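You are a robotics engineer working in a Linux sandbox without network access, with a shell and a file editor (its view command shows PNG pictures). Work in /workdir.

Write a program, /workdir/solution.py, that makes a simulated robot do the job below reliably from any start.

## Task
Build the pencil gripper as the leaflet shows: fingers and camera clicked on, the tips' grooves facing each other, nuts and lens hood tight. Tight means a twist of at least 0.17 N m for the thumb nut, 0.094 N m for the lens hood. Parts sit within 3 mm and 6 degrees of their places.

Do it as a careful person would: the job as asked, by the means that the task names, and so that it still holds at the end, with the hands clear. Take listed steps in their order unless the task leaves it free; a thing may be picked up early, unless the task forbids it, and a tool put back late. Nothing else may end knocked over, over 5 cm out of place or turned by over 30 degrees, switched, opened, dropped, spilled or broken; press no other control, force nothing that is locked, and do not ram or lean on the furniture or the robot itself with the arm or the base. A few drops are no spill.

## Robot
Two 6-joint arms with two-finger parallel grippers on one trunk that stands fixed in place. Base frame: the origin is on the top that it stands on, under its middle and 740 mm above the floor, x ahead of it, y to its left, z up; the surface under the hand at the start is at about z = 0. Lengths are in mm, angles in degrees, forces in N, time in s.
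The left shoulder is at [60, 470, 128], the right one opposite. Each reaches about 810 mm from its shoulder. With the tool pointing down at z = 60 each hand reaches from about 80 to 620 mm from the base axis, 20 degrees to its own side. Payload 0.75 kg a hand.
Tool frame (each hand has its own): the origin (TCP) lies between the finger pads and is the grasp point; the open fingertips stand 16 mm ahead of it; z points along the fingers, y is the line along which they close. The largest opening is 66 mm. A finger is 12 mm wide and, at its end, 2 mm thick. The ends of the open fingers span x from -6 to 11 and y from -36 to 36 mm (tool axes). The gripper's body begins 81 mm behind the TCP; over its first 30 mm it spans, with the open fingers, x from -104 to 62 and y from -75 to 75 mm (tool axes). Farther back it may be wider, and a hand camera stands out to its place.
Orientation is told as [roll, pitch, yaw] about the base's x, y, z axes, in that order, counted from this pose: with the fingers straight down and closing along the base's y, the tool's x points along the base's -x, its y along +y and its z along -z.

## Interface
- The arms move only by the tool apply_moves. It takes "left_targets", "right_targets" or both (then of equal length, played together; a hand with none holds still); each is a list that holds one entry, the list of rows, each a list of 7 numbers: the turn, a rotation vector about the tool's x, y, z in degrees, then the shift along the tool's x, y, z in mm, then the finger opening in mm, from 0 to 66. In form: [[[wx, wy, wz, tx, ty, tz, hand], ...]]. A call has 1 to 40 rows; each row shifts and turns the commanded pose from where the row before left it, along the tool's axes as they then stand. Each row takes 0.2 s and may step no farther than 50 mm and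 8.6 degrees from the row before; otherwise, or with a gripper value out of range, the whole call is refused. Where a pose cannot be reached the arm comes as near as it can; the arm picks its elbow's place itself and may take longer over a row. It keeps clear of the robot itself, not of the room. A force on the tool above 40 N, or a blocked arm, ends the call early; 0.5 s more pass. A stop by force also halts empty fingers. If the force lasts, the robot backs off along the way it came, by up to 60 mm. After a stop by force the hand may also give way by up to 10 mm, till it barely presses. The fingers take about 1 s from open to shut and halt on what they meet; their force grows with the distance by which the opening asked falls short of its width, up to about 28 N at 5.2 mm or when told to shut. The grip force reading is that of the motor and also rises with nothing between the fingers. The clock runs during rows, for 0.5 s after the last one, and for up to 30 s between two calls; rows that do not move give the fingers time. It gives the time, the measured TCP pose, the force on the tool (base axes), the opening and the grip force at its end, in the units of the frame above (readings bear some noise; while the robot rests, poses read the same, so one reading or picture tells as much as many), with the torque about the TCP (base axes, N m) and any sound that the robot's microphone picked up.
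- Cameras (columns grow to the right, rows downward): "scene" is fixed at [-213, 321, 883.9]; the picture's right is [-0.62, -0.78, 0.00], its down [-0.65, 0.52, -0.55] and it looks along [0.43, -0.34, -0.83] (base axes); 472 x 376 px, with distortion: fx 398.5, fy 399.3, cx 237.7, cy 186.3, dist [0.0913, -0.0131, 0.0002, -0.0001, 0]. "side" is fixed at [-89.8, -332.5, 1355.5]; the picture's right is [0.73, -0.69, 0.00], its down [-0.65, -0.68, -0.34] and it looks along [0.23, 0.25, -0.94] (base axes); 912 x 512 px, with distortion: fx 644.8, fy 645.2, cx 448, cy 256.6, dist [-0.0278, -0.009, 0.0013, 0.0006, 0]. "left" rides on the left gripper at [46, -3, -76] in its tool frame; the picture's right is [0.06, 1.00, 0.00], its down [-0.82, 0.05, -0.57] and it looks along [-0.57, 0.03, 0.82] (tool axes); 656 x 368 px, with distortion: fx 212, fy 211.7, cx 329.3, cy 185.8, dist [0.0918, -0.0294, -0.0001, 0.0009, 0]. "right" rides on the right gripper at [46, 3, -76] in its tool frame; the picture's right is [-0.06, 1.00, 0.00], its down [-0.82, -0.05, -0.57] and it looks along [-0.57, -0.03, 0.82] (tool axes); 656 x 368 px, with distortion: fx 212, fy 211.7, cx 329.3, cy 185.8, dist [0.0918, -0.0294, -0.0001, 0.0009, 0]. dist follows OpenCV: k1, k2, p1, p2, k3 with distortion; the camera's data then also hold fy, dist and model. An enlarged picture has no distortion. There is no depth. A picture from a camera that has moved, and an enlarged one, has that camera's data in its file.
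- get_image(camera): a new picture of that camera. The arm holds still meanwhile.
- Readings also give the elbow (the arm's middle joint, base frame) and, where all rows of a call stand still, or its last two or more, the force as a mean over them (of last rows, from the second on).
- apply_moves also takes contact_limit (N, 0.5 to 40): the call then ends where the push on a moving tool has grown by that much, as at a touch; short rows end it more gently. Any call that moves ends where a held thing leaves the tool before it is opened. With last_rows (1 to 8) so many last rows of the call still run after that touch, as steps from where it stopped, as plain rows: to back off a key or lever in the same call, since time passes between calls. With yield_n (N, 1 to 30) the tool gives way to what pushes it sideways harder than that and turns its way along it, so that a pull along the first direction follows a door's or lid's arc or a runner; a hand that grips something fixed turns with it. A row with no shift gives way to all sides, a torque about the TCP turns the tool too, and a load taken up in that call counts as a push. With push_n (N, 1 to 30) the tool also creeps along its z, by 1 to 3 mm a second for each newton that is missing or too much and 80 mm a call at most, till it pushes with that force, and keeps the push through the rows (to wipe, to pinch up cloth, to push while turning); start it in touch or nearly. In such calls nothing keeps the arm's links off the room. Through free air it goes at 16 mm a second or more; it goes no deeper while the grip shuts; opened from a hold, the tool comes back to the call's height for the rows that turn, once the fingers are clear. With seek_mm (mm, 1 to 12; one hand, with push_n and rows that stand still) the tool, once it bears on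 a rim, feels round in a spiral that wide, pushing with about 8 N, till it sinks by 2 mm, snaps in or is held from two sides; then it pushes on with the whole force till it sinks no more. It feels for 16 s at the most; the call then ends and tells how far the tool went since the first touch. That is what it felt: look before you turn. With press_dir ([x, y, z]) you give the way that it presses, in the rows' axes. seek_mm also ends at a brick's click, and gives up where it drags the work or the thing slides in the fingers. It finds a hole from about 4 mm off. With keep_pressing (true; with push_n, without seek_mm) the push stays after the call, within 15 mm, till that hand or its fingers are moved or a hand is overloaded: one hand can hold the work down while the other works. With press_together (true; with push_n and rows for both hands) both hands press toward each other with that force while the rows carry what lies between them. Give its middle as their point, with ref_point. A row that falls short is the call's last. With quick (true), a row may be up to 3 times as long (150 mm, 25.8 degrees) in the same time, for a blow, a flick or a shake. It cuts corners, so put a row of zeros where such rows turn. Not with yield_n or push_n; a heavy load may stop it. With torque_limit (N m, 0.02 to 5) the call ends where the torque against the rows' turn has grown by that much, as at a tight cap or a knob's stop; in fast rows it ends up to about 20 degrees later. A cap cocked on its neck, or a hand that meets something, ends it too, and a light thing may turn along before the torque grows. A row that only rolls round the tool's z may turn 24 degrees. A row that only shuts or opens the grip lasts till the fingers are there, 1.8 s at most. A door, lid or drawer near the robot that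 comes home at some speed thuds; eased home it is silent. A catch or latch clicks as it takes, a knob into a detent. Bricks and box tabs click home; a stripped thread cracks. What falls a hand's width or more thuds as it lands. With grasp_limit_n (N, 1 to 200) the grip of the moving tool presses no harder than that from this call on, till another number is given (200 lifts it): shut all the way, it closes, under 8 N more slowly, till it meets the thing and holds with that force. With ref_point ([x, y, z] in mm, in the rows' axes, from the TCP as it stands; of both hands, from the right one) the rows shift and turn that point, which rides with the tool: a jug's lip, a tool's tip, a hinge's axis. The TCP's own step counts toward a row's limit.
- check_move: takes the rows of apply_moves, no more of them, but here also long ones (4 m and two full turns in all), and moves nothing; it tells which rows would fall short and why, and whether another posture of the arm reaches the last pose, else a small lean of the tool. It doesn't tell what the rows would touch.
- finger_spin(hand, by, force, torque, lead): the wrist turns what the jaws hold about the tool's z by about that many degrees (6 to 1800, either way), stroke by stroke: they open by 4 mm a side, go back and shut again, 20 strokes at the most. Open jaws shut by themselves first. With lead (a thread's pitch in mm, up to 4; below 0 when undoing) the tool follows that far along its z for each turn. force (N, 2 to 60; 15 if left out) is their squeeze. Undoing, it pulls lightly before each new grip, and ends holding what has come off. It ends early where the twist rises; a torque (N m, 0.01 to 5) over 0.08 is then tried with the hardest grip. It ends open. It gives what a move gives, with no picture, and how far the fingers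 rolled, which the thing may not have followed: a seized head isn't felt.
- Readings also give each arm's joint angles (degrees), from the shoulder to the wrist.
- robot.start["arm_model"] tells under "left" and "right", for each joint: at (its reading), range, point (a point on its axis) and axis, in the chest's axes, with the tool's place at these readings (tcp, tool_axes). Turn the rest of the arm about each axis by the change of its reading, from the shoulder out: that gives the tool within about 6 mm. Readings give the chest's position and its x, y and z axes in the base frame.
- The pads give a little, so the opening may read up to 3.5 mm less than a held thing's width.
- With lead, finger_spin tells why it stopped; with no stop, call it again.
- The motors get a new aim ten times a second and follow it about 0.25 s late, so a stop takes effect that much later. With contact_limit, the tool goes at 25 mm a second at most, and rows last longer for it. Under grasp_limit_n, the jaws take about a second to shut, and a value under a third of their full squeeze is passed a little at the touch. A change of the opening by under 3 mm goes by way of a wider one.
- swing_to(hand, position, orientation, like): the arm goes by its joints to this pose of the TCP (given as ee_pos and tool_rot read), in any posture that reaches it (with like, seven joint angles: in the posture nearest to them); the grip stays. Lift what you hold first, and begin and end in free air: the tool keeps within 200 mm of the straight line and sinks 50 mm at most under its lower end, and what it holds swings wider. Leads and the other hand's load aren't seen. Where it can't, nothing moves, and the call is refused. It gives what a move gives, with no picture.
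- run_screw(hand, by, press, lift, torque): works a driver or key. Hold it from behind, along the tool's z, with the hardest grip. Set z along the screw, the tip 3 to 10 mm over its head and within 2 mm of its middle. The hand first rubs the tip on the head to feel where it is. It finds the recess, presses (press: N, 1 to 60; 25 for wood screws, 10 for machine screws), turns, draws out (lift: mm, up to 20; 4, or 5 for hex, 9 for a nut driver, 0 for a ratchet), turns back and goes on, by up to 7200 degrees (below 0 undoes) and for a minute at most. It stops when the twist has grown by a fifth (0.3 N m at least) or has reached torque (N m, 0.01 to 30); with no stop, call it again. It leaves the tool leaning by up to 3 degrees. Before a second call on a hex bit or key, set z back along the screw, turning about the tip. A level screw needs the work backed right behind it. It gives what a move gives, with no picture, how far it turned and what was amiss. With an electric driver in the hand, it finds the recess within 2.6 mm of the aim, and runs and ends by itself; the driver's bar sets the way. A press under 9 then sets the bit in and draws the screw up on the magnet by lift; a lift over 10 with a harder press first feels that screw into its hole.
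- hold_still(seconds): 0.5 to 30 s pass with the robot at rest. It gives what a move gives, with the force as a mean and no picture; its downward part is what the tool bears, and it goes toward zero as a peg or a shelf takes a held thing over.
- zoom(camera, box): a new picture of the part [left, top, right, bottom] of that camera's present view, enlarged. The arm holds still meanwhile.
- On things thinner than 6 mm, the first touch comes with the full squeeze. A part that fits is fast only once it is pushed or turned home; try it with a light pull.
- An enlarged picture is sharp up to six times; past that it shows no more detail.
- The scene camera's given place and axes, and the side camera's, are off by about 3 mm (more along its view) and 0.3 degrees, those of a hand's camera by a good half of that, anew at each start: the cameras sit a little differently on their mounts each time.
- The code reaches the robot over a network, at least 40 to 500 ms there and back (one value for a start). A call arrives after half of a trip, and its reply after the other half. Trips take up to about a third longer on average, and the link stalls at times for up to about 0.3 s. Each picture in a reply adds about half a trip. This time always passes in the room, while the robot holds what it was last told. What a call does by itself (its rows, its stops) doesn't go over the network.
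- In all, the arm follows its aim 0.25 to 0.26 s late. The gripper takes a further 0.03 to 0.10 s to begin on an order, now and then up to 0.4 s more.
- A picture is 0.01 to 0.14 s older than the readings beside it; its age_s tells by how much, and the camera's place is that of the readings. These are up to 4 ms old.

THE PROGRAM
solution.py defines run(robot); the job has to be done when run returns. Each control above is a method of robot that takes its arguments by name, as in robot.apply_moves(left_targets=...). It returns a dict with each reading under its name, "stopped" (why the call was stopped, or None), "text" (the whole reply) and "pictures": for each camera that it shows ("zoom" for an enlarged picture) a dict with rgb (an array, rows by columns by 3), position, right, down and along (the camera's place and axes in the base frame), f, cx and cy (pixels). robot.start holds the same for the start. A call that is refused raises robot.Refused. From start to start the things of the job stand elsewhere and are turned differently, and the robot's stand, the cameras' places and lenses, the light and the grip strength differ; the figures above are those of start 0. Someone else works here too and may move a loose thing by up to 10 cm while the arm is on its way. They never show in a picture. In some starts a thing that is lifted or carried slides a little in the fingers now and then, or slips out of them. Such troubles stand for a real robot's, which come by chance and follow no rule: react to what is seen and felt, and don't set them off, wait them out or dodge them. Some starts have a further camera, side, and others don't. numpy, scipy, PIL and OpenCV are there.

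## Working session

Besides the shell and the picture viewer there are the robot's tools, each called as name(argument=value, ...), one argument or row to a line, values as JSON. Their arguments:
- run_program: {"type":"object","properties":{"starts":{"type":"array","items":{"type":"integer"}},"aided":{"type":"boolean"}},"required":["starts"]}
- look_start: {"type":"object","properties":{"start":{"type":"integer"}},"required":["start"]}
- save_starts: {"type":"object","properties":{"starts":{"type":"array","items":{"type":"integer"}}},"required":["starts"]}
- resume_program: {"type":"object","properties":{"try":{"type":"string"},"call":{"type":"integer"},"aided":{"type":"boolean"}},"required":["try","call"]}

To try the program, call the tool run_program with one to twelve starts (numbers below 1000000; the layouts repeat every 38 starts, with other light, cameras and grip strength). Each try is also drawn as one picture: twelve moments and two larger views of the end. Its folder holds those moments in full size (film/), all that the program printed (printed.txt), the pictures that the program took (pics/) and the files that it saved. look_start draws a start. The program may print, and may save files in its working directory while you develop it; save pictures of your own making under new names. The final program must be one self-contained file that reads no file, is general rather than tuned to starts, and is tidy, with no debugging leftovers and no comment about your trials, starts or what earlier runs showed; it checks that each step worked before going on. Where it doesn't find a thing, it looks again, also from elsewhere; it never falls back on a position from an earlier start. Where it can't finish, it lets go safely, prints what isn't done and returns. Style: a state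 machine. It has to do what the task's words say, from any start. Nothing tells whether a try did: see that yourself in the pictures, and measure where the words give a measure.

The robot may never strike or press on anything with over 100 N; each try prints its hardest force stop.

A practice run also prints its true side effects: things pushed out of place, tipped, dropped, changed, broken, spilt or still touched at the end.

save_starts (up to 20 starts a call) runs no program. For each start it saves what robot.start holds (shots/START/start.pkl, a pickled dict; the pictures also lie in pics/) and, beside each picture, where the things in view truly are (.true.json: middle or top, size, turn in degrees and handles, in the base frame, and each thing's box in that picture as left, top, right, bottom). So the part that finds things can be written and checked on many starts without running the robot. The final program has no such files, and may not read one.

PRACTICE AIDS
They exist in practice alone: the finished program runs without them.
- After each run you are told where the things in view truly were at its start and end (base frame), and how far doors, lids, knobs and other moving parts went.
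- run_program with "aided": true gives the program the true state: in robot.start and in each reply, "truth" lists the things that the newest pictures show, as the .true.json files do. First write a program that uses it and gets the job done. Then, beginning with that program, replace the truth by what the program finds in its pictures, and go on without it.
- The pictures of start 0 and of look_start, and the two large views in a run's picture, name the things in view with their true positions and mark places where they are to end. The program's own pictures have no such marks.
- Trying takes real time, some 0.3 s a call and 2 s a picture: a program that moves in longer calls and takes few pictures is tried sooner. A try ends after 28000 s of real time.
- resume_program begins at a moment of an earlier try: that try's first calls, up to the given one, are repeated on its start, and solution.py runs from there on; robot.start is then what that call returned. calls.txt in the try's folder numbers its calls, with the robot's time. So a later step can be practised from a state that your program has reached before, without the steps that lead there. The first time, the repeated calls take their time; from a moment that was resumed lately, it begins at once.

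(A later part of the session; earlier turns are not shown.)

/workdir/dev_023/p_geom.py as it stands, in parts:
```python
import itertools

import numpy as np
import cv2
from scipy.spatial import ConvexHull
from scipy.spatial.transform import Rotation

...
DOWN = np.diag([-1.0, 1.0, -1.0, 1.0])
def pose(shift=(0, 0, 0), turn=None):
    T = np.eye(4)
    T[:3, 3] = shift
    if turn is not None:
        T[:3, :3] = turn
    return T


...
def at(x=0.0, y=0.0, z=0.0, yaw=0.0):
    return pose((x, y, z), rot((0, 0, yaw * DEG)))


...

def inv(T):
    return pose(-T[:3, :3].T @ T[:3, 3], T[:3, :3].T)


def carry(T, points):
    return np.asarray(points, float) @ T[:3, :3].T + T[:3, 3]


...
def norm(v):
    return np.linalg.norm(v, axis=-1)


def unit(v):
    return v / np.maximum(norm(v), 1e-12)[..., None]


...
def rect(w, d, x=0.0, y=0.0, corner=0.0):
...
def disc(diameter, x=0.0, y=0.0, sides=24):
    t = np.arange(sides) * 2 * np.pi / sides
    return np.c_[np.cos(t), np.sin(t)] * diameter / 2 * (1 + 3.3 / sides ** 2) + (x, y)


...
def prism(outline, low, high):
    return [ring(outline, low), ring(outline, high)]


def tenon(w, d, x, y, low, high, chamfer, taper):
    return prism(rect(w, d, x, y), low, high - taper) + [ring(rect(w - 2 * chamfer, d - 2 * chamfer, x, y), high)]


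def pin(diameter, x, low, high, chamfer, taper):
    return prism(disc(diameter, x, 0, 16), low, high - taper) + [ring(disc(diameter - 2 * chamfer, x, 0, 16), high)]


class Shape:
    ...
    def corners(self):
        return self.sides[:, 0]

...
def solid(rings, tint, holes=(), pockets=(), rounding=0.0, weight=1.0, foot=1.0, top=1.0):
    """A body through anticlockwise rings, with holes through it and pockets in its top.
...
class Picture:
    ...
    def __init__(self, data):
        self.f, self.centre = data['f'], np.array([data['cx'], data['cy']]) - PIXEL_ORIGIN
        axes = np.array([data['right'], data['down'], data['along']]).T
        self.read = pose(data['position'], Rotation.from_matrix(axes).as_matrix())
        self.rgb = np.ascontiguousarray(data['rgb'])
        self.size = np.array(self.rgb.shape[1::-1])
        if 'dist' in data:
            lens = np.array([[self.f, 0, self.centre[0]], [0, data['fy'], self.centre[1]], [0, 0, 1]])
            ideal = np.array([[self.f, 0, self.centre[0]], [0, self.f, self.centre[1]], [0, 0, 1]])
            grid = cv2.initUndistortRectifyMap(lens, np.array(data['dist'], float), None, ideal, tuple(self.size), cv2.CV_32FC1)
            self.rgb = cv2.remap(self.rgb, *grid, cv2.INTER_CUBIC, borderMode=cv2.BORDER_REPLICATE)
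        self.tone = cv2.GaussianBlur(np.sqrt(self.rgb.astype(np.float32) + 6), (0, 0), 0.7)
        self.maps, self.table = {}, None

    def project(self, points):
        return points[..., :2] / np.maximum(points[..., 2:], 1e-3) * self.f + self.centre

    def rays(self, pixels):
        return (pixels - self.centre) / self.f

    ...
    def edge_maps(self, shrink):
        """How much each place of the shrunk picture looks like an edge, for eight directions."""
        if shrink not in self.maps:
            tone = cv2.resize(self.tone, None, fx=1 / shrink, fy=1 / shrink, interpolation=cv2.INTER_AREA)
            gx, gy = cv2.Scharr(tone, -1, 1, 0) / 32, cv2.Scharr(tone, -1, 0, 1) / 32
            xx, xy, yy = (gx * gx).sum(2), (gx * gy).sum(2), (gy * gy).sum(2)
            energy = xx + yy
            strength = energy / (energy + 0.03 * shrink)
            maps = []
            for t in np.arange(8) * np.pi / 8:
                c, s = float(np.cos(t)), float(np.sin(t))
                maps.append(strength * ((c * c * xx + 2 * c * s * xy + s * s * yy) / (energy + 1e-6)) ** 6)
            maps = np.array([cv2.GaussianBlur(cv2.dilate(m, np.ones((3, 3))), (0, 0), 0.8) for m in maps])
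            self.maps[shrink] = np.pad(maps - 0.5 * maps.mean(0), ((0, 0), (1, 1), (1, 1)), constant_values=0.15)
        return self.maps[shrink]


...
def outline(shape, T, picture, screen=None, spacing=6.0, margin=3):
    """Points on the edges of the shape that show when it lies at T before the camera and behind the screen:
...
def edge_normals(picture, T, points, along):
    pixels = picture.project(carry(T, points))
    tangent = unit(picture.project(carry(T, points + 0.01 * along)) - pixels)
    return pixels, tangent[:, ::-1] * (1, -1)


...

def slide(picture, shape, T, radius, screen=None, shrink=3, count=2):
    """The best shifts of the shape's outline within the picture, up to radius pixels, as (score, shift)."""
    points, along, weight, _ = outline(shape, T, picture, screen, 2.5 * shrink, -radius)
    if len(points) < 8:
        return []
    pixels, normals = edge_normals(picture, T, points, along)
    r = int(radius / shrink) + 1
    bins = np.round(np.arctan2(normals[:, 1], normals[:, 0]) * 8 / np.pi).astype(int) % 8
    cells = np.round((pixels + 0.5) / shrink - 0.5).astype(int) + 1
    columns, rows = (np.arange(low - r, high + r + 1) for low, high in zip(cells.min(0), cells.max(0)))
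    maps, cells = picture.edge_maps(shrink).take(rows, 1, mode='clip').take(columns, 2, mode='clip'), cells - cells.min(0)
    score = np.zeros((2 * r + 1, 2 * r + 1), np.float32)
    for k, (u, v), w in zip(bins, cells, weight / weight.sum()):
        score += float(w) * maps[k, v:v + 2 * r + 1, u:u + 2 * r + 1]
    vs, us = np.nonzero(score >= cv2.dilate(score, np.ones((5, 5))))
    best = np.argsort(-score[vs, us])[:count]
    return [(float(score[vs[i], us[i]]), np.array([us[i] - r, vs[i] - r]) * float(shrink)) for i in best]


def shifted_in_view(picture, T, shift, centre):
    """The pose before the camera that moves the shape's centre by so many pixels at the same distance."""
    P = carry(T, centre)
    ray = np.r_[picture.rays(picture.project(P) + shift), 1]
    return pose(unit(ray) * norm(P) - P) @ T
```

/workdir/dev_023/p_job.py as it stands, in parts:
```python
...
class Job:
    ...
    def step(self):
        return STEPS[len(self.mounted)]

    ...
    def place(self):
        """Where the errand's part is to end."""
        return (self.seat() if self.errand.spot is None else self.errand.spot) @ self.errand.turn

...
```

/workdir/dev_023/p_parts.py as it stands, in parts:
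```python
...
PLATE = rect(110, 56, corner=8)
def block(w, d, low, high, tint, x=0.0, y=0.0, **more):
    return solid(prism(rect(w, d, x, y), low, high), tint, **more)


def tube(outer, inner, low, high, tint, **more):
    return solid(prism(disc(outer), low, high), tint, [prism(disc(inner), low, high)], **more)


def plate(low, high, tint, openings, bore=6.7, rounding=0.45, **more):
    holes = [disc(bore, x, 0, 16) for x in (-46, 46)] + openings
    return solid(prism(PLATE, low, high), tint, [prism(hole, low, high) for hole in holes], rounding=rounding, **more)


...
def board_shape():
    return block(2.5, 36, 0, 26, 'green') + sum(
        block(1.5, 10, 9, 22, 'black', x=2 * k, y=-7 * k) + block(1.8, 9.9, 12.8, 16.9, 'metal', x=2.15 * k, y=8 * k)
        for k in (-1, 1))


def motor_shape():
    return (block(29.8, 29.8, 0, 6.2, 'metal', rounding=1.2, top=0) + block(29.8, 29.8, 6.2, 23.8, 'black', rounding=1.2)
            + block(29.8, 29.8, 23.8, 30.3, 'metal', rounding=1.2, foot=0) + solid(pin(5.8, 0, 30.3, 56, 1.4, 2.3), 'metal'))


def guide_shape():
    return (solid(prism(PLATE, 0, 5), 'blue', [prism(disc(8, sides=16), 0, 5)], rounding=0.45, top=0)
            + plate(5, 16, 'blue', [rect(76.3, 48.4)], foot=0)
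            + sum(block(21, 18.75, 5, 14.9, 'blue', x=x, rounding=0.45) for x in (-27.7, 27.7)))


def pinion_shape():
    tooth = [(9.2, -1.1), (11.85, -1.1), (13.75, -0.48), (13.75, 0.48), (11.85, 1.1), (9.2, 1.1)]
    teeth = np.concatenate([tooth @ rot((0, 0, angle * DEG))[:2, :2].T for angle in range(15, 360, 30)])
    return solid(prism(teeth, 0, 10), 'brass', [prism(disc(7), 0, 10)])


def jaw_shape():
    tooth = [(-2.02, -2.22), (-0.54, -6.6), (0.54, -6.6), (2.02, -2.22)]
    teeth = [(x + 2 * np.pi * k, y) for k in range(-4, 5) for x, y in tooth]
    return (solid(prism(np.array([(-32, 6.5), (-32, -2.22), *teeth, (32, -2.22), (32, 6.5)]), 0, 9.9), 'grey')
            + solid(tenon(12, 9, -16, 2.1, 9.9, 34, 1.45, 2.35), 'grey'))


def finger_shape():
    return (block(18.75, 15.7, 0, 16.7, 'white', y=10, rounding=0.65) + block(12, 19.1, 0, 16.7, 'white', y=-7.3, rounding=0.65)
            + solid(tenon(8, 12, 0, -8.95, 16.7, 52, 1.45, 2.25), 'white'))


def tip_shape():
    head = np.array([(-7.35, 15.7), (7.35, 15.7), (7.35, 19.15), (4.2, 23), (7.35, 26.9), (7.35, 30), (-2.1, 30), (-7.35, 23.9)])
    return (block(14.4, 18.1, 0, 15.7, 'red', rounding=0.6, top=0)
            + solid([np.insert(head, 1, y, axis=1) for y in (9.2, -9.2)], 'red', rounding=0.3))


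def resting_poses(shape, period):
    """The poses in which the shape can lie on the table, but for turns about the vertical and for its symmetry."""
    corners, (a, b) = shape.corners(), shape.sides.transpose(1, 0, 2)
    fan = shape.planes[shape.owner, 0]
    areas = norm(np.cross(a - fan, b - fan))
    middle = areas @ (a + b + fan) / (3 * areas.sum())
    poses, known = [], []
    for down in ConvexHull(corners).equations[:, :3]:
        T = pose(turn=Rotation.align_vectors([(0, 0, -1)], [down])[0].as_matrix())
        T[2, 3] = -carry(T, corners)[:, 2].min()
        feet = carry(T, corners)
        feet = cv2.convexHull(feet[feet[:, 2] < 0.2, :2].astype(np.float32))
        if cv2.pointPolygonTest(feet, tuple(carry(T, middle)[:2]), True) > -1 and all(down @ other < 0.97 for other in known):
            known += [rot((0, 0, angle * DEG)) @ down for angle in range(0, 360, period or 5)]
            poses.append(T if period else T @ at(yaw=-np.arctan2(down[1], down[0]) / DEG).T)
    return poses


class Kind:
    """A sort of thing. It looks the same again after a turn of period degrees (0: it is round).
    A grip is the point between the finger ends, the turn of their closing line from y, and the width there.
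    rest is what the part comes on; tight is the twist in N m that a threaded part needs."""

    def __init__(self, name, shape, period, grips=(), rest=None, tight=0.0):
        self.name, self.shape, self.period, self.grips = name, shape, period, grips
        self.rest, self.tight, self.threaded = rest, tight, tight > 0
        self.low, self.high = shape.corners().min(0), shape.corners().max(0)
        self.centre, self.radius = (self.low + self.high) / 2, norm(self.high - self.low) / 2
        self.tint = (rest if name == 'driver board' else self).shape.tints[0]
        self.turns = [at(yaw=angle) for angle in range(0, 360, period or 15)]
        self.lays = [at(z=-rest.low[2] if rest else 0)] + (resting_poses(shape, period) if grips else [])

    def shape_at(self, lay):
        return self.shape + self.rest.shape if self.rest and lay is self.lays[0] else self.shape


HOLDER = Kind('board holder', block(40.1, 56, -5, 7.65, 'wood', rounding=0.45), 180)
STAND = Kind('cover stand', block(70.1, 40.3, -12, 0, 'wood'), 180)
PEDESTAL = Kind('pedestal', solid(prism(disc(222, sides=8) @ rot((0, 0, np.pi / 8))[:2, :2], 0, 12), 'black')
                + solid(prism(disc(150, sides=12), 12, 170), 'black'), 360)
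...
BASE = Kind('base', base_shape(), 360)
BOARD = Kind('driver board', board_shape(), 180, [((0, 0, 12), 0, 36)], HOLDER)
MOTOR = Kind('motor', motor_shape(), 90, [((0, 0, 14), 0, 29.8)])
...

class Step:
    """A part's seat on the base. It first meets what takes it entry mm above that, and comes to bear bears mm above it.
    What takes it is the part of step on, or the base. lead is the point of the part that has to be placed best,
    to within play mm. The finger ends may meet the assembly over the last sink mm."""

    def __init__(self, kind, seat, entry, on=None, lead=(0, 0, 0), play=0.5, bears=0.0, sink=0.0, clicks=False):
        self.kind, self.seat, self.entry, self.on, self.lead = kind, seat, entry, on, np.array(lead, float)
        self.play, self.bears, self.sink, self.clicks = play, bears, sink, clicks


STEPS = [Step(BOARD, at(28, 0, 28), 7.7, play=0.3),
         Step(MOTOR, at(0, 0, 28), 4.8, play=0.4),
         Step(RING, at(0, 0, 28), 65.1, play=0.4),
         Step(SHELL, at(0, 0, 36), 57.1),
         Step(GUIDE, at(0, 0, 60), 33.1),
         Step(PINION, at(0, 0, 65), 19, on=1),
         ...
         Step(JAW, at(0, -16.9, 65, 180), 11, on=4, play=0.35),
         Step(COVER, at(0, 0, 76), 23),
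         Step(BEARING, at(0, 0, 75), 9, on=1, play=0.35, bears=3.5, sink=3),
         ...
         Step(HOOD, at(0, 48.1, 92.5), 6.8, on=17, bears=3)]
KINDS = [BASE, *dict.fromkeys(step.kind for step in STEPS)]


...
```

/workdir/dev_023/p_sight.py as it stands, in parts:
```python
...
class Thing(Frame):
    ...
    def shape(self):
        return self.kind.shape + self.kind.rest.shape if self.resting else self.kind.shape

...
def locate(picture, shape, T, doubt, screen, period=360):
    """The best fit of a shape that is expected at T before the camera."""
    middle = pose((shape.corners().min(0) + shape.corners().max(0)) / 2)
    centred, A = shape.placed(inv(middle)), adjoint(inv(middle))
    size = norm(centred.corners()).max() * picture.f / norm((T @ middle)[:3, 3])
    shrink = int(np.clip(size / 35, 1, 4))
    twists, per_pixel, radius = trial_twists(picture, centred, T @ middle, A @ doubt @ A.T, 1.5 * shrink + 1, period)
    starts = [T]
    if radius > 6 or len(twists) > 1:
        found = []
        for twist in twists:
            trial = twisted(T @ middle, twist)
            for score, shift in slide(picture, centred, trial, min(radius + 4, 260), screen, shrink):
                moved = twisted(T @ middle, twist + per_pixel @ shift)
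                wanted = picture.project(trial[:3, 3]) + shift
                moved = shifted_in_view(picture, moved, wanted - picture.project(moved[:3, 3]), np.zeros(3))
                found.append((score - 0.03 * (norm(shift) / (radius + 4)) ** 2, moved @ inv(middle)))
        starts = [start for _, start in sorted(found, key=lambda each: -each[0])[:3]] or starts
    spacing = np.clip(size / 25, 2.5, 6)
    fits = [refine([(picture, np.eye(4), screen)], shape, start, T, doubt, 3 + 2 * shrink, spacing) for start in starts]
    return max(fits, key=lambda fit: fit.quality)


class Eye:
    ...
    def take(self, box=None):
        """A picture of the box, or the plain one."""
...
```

```bash
cd /workdir/dev; python - <<'E'
import re
def sub(f,a,b,n=1):
    s=open(f).read();assert s.count(a)>=1,(f,a);assert n==0 or s.count(a)==n,(f,a,s.count(a));open(f,'w').write(s.replace(a,b))
def cut(f,a,b,new):
    s=open(f).read();i=s.index(a);j=s.index(b,i) if b else len(s);open(f,'w').write(s[:i]+new+s[j:])
open('ed.py','w').write('''def sub(f,a,b,n=1):
    s=open(f).read();assert s.count(a)>=1,(f,a);assert n==0 or s.count(a)==n,(f,a,s.count(a));open(f,'w').write(s.replace(a,b))
def cut(f,a,b,new):
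    s=open(f).read();i=s.index(a);j=s.index(b,i) if b else len(s);open(f,'w').write(s[:i]+new+s[j:])
''')
# ---- geometry
f='p_geom.py'
sub(f,'import itertools\n','import copy\nimport itertools\n')
sub(f,'from scipy.spatial import ConvexHull\n','')
sub(f,"""def inv(T):""","""def aligning(a, b):
    \"\"\"The least turn that takes the direction a to b.\"\"\"
    return pose(turn=Rotation.align_vectors([b], [a])[0].as_matrix())


def inv(T):""")
sub(f,"""        self.maps, self.table = {}, None
""","""        self.maps, self.table, self.heed = {}, None, np.ones((1, 1), np.float32)

    def heeding(self, heed):
        \"\"\"The same picture, whose edges count only so much from place to place.\"\"\"
        other = copy.copy(self)
        other.maps, other.heed = {}, heed.astype(np.float32)
        return other
""")
sub(f,"strength = energy / (energy + 0.03 * shrink)","strength = energy / (energy + 0.03 * shrink) * cv2.resize(self.heed, energy.shape[::-1], interpolation=cv2.INTER_AREA)")
cut(f,'def slide(','def shifted_in_view','''def slide(picture, shape, T, radius, screen=None, shrink=3, count=2, spins=(0.0,)):
    """The best shifts of the shape's outline within the picture, up to radius pixels,
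    and spins of it about its origin, as (score, shift, spin)."""
    points, along, weight, _ = outline(shape, T, picture, screen, 2.5 * shrink, -radius)
    if len(points) < 8:
        return []
    pixels, normals = (each @ (1, 1j) for each in edge_normals(picture, T, points, along))
    r, middle, turns = int(radius / shrink) + 1, picture.project(T[:3, 3]) @ (1, 1j), np.exp(1j * np.array(spins))[:, None]
    bins, pixels = np.round(np.angle(normals * turns) * 8 / np.pi).astype(int) % 8, middle + (pixels - middle) * turns
    us, vs = (np.round((each + 0.5) / shrink - 0.5).astype(int) + 1 for each in (pixels.real, pixels.imag))
    columns, rows = (np.arange(each.min() - r, each.max() + r + 1) for each in (us, vs))
    maps = picture.edge_maps(shrink).take(rows, 1, mode='clip').take(columns, 2, mode='clip')
    windows = np.lib.stride_tricks.sliding_window_view(maps, (2 * r + 1, 2 * r + 1), (1, 2))
    score = sum(float(w) * windows[k, v, u] for k, v, u, w in zip(bins.T, vs.T - vs.min(), us.T - us.min(), weight / weight.sum()))
    score = score.reshape(-1, 2 * r + 1)
    vs, us = np.nonzero(score >= cv2.dilate(score, np.ones((5, 5))))
    return [(float(score[vs[i], us[i]]), np.array([us[i] - r, vs[i] % (2 * r + 1) - r]) * float(shrink), spins[vs[i] // (2 * r + 1)])
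            for i in np.argsort(-score[vs, us])[:count]]


''')
cut(f,'def shifted_in_view',None,'''def shifted_in_view(picture, T, shift):
    """The pose before the camera whose origin lies so many pixels aside at the same distance."""
    ray = np.r_[picture.rays(picture.project(T[:3, 3]) + shift), 1]
    return pose(unit(ray) * norm(T[:3, 3]) - T[:3, 3]) @ T
''')
sub('p_sight.py',"for score, shift in slide(","for score, shift, _ in slide(")
sub('p_sight.py',"picture.project(moved[:3, 3]), np.zeros(3))","picture.project(moved[:3, 3]))")
sub('p_find.py',"for score, shift in slide(","for score, shift, _ in slide(")
# ---- parts
f='p_parts.py'
sub(f,"""solid(prism(PLATE, 0, 5), 'blue', [prism(disc(8, sides=16), 0, 5)], rounding=0.45, top=0)""","""plate(0, 5, 'blue', [disc(8, sides=16)], top=0)""")
cut(f,'def resting_poses','HOLDER =','''class Kind:
    """A sort of thing. It looks the same again after a turn of period degrees (0: it is round), and, if it flips, upside down.
    A grip is the point between the finger ends, the turn of their closing line from y, and the width there.
    It comes upright, on its rest if it has one; tipped over, one of its downs points at the table.
    tight is the twist in N m that a threaded part needs."""

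    def __init__(self, name, shape, period, grips=(), downs=(), flips=False, rest=None, tight=0.0):
        self.name, self.shape, self.period, self.grips = name, shape, period, grips
        self.rest, self.tight, self.threaded = rest, tight, tight > 0
        self.low, self.high = shape.corners().min(0), shape.corners().max(0)
        self.centre, self.radius = (self.low + self.high) / 2, norm(self.high - self.low) / 2
        self.turns = [at(yaw=angle) for angle in range(0, 360, period or 15)]
        self.likes = self.turns + [pose(2 * self.centre) @ DOWN @ turn for turn in self.turns if flips]
        tips = [aligning(down, (0, 0, -1)) for down in downs]
        self.lays = [at(z=-rest.low[2] if rest else 0)] + [at(z=-carry(T, shape.corners())[:, 2].min()) @ T for T in tips]

    def shape_at(self, lay):
        return self.shape + self.rest.shape if self.rest and lay is self.lays[0] else self.shape


''')
cut(f,"BOARD = Kind(",'class Step','''BOARD = Kind('driver board', board_shape(), 180, [((0, 0, 12), 0, 36), ((3.6, 0, 12), 0, 36)], [(1, 0, 0)], rest=HOLDER)
MOTOR = Kind('motor', motor_shape(), 90, [((0, 0, 14), 0, 29.8)], [(1, 0, 0)])
RING = Kind('light ring', plate(0, 8, 'mint', [rect(76, 48.1)], 6.4), 180, [((0, 0, 2.4), 0, 56)], flips=True)
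SHELL = Kind('motor shell', plate(0, 24, 'black', [rect(76.1, 48.1)], 6.9), 180, [((0, 0, 10), 0, 56)], [(1, 0, 0), (0, 1, 0)], True)
GUIDE = Kind('jaw guide', guide_shape(), 180, [((0, 0, 4), 0, 56)], [(1, 0, 0), (0, 1, 0), (0, 0, 1)])
PINION = Kind('pinion', pinion_shape(), 30, [((0, 0, 3), 0, 26.8)], [(1, 0, 0)], True)
JAW = Kind('toothed jaw', jaw_shape(), 360, [((-16, 2.1, 16), 0, 9), ((-16, 2.1, 16), 90, 12), ((-16, -0.2, 16), 90, 12)],
           [(0, 1, 0), (0, -1, 0.1)])
COVER = Kind('slotted cover', plate(0, 6, 'metal', [rect(57.8, 10.6, 0, y) for y in (-19.1, 19.1)] + [disc(16.75)], 6.8, 0.3),
             180, [((0, 0, -1.5), 0, 56), ((0, 0, 2.2), 0, 56)], [(0, 0, -1)], True, STAND)
BEARING = Kind('ball bearing', tube(15.5, 7.15, 0, 9.5, 'metal', rounding=0.5) + tube(13.7, 9.65, 9.5, 9.55, 'red', foot=0)
               + tube(13.7, 9.65, -0.05, 0, 'red', top=0), 0, [((0, 0, 5), 0, 15.5)], [(1, 0, 0)], True)
NUT = Kind('thumb nut', solid(prism(disc(13.7), 0, 12.15), 'brass') + tube(23.7, 6.6, 12.15, 24, 'brass'), 0,
           [((0, 0, 11), 0, 23.7)], [(1, 0, 0), (0.93, 0, -0.38), (0, 0, 1)], tight=0.17)
FINGER = Kind('gripper finger', finger_shape(), 360, [((0, 10, 6), 90, 18.75), ((0, -8.95, 24), 90, 8), ((0, -8.95, 24), 0, 12)],
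              [(0.98, -0.17, 0.07), (-0.98, -0.17, 0.07), (0, 1, 0), (0, -1, 0), (0, 0.85, 0.53)])
TIP = Kind('grooved tip', tip_shape(), 360, [((0, 0, 10), 0, 18.3), ((0, 0, 7), 90, 14.6), ((0, 0, 19), 90, 14.7)],
           [(1, 0, 0), (-1, 0, 0), (0, 1, 0), (0, -1, 0)])
POST = Kind('camera post', block(18.75, 18.75, 0, 40, 'orange', rounding=1.05) + solid(tenon(8.95, 8.95, 0, 0, 40, 49, 1.45, 2.2), 'orange'),
            90, [((0, 0, 26), 0, 18.75)], [(1, 0, 0)])
CAMERA = Kind('camera', solid(prism(rect(28.05, 28.05, corner=4.25), 0, 23.9), 'grey', rounding=0.25)
              + solid(pin(11.45, 0, 23.9, 30.7, 0.9, 1.2), 'black'), 90, [((0, 0, 11), 0, 28)], [(1, 0, 0), (0.6, 0, 0.8), (0, 0, 1)])
HOOD = Kind('lens hood', tube(21.8, 12.45, 0, 13.9, 'black'), 0, [((0, 0, 3.5), 0, 21.8)], [(1, 0, 0)], True, tight=0.094)


''')
sub(f,"Step(COVER, at(0, 0, 76), 23),","Step(COVER, at(0, 0, 76), 23, bears=2.5, sink=2.5),")
sub(f,"""        self.play, self.bears, self.sink, self.clicks = play, bears, sink, clicks
""","""        self.play, self.bears, self.sink, self.clicks = play, bears, sink, clicks
        self.hover, self.fastens = entry + 10 + 0.3 * kind.radius, clicks or kind.threaded
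""")
sub(f,"KINDS = [BASE, *dict.fromkeys(step.kind for step in STEPS)]","KINDS = [BASE, *dict.fromkeys(step.kind for step in STEPS)]\nPLATES, SLIDING = (RING, SHELL, GUIDE, COVER), (JAW, FINGER, TIP)")
E
grep -n "\.tint\b" p_*.py; python -c "
from p_parts import *
print(BOARD.shape.tints[0], [ (k.name,len(k.likes),[l[2,3].round(1) for l in k.lays]) for k in KINDS]); print(PINION.likes[12].round(2))"
```

```text
p_find.py:10:    weight = free * cv2.dilate(likeness(colours, kind.tint), np.ones((3, 3))) / (tensor[..., 0] + tensor[..., 2] + 0.1)
green [('base', 1, [np.float64(0.0)]), ('driver board', 2, [np.float64(5.0), np.float64(3.0)]), ('motor', 4, [np.float64(0.0), np.float64(14.9)]), ('light ring', 4, [np.float64(0.0)]), ('motor shell', 4, [np.float64(0.0), np.float64(55.0), np.float64(28.0)]), ('jaw guide', 2, [np.float64(0.0), np.float64(55.0), np.float64(28.0), np.float64(16.0)]), ('pinion', 24, [np.float64(0.0), np.float64(13.4)]), ('toothed jaw', 1, [np.float64(0.0), np.float64(6.6), np.float64(7.6)]), ('slotted cover', 4, [np.float64(12.0), np.float64(0.0)]), ('ball bearing', 48, [np.float64(0.0), np.float64(7.8)]), ('thumb nut', 24, [np.float64(0.0), np.float64(11.9), np.float64(6.4), np.float64(24.0)]), ('gripper finger', 1, [np.float64(0.0), np.float64(10.0), np.float64(10.0), np.float64(17.8), np.float64(16.8), np.float64(24.0)]), ('grooved tip', 1, [np.float64(0.0), np.float64(7.3), np.float64(7.3), np.float64(9.2), np.float64(9.2)]), ('camera post', 4, [np.float64(0.0), np.float64(9.4)]), ('camera', 4, [np.float64(0.0), np.float64(14.0), np.float64(27.5), np.float64(30.7)]), ('lens hood', 48, [np.float64(0.0), np.float64(11.0)])]
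[[-1.  0.  0.  0.]
 [ 0.  1.  0. -0.]
 [ 0.  0. -1. 10.]
 [ 0.  0.  0.  1.]]
```

```bash
cd /workdir; ls dev; wc -l dev/p_*.py; cat dev/build.py
```

```text
anf.py
anf2.py
anlag.py
anq.py
anst.py
armfit.py
armfit2.py
ba.py
build.py
cstat.py
ed.py
fake.py
fing.py
fixp.py
gba.pkl
gba.py
gba2.pkl
gba_old.pkl
init_fit.py
layouts
ld.py
leaf_00.png
leaf_01.png
leaf_10.png
leaf_11.png
leaf_20.png
leaf_21.png
leaflet.png
lib0.py
m.py
mdl.py
mkviews.py
mont.py
mont2.py
old_job.txt
ortho.py
ov.py
p_arm.py
p_find.py
p_frames.py
p_geom.py
p_job.py
p_parts.py
p_plan.py
p_sight.py
par_base.pkl
par_bearing.pkl
par_board.pkl
par_camera.pkl
par_cover.pkl
par_finger.pkl
par_guide.pkl
par_hood.pkl
par_jaw.pkl
par_motor.pkl
par_nut.pkl
par_pinion.pkl
par_post.pkl
par_ring.pkl
par_shell.pkl
par_tip.pkl
pixo.py
reinit.py
rel.pkl
replay.py
show.py
st.py
stitch.py
tfind.py
tjob.py
tmiss.py
top.py
tr.py
u.py
views.pkl
vis.py
x_debug.py
x_e1.py
x_e2.py
x_grip.py
x_grip2.py
x_plan.py
x_rec.py
x_steps.py
x_t1.py
x_t2.py
   269 dev/p_arm.py
   180 dev/p_find.py
    66 dev/p_frames.py
   394 dev/p_geom.py
   433 dev/p_job.py
   175 dev/p_parts.py
   261 dev/p_plan.py
   255 dev/p_sight.py
  2033 total
# build.py [extra dev files...]: concatenates the parts into ../solution.py
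import sys,re,os
parts=[p for p in 'p_geom p_frames p_arm p_parts p_sight p_find p_plan p_job'.split() if os.path.exists(f'/workdir/dev/{p}.py')]
out=''
for p in parts+sys.argv[1:]:
    s=open(f'/workdir/dev/{p}.py').read();s=re.sub(r'^from [px]_\w+ import \*\n+','',s,flags=re.M)
    out+=s.rstrip('\n')+'\n\n\n'
open('/workdir/solution.py','w').write(out.rstrip('\n')+'\n')
compile(out,'solution.py','exec');print(out.count('\n'),'lines')
```

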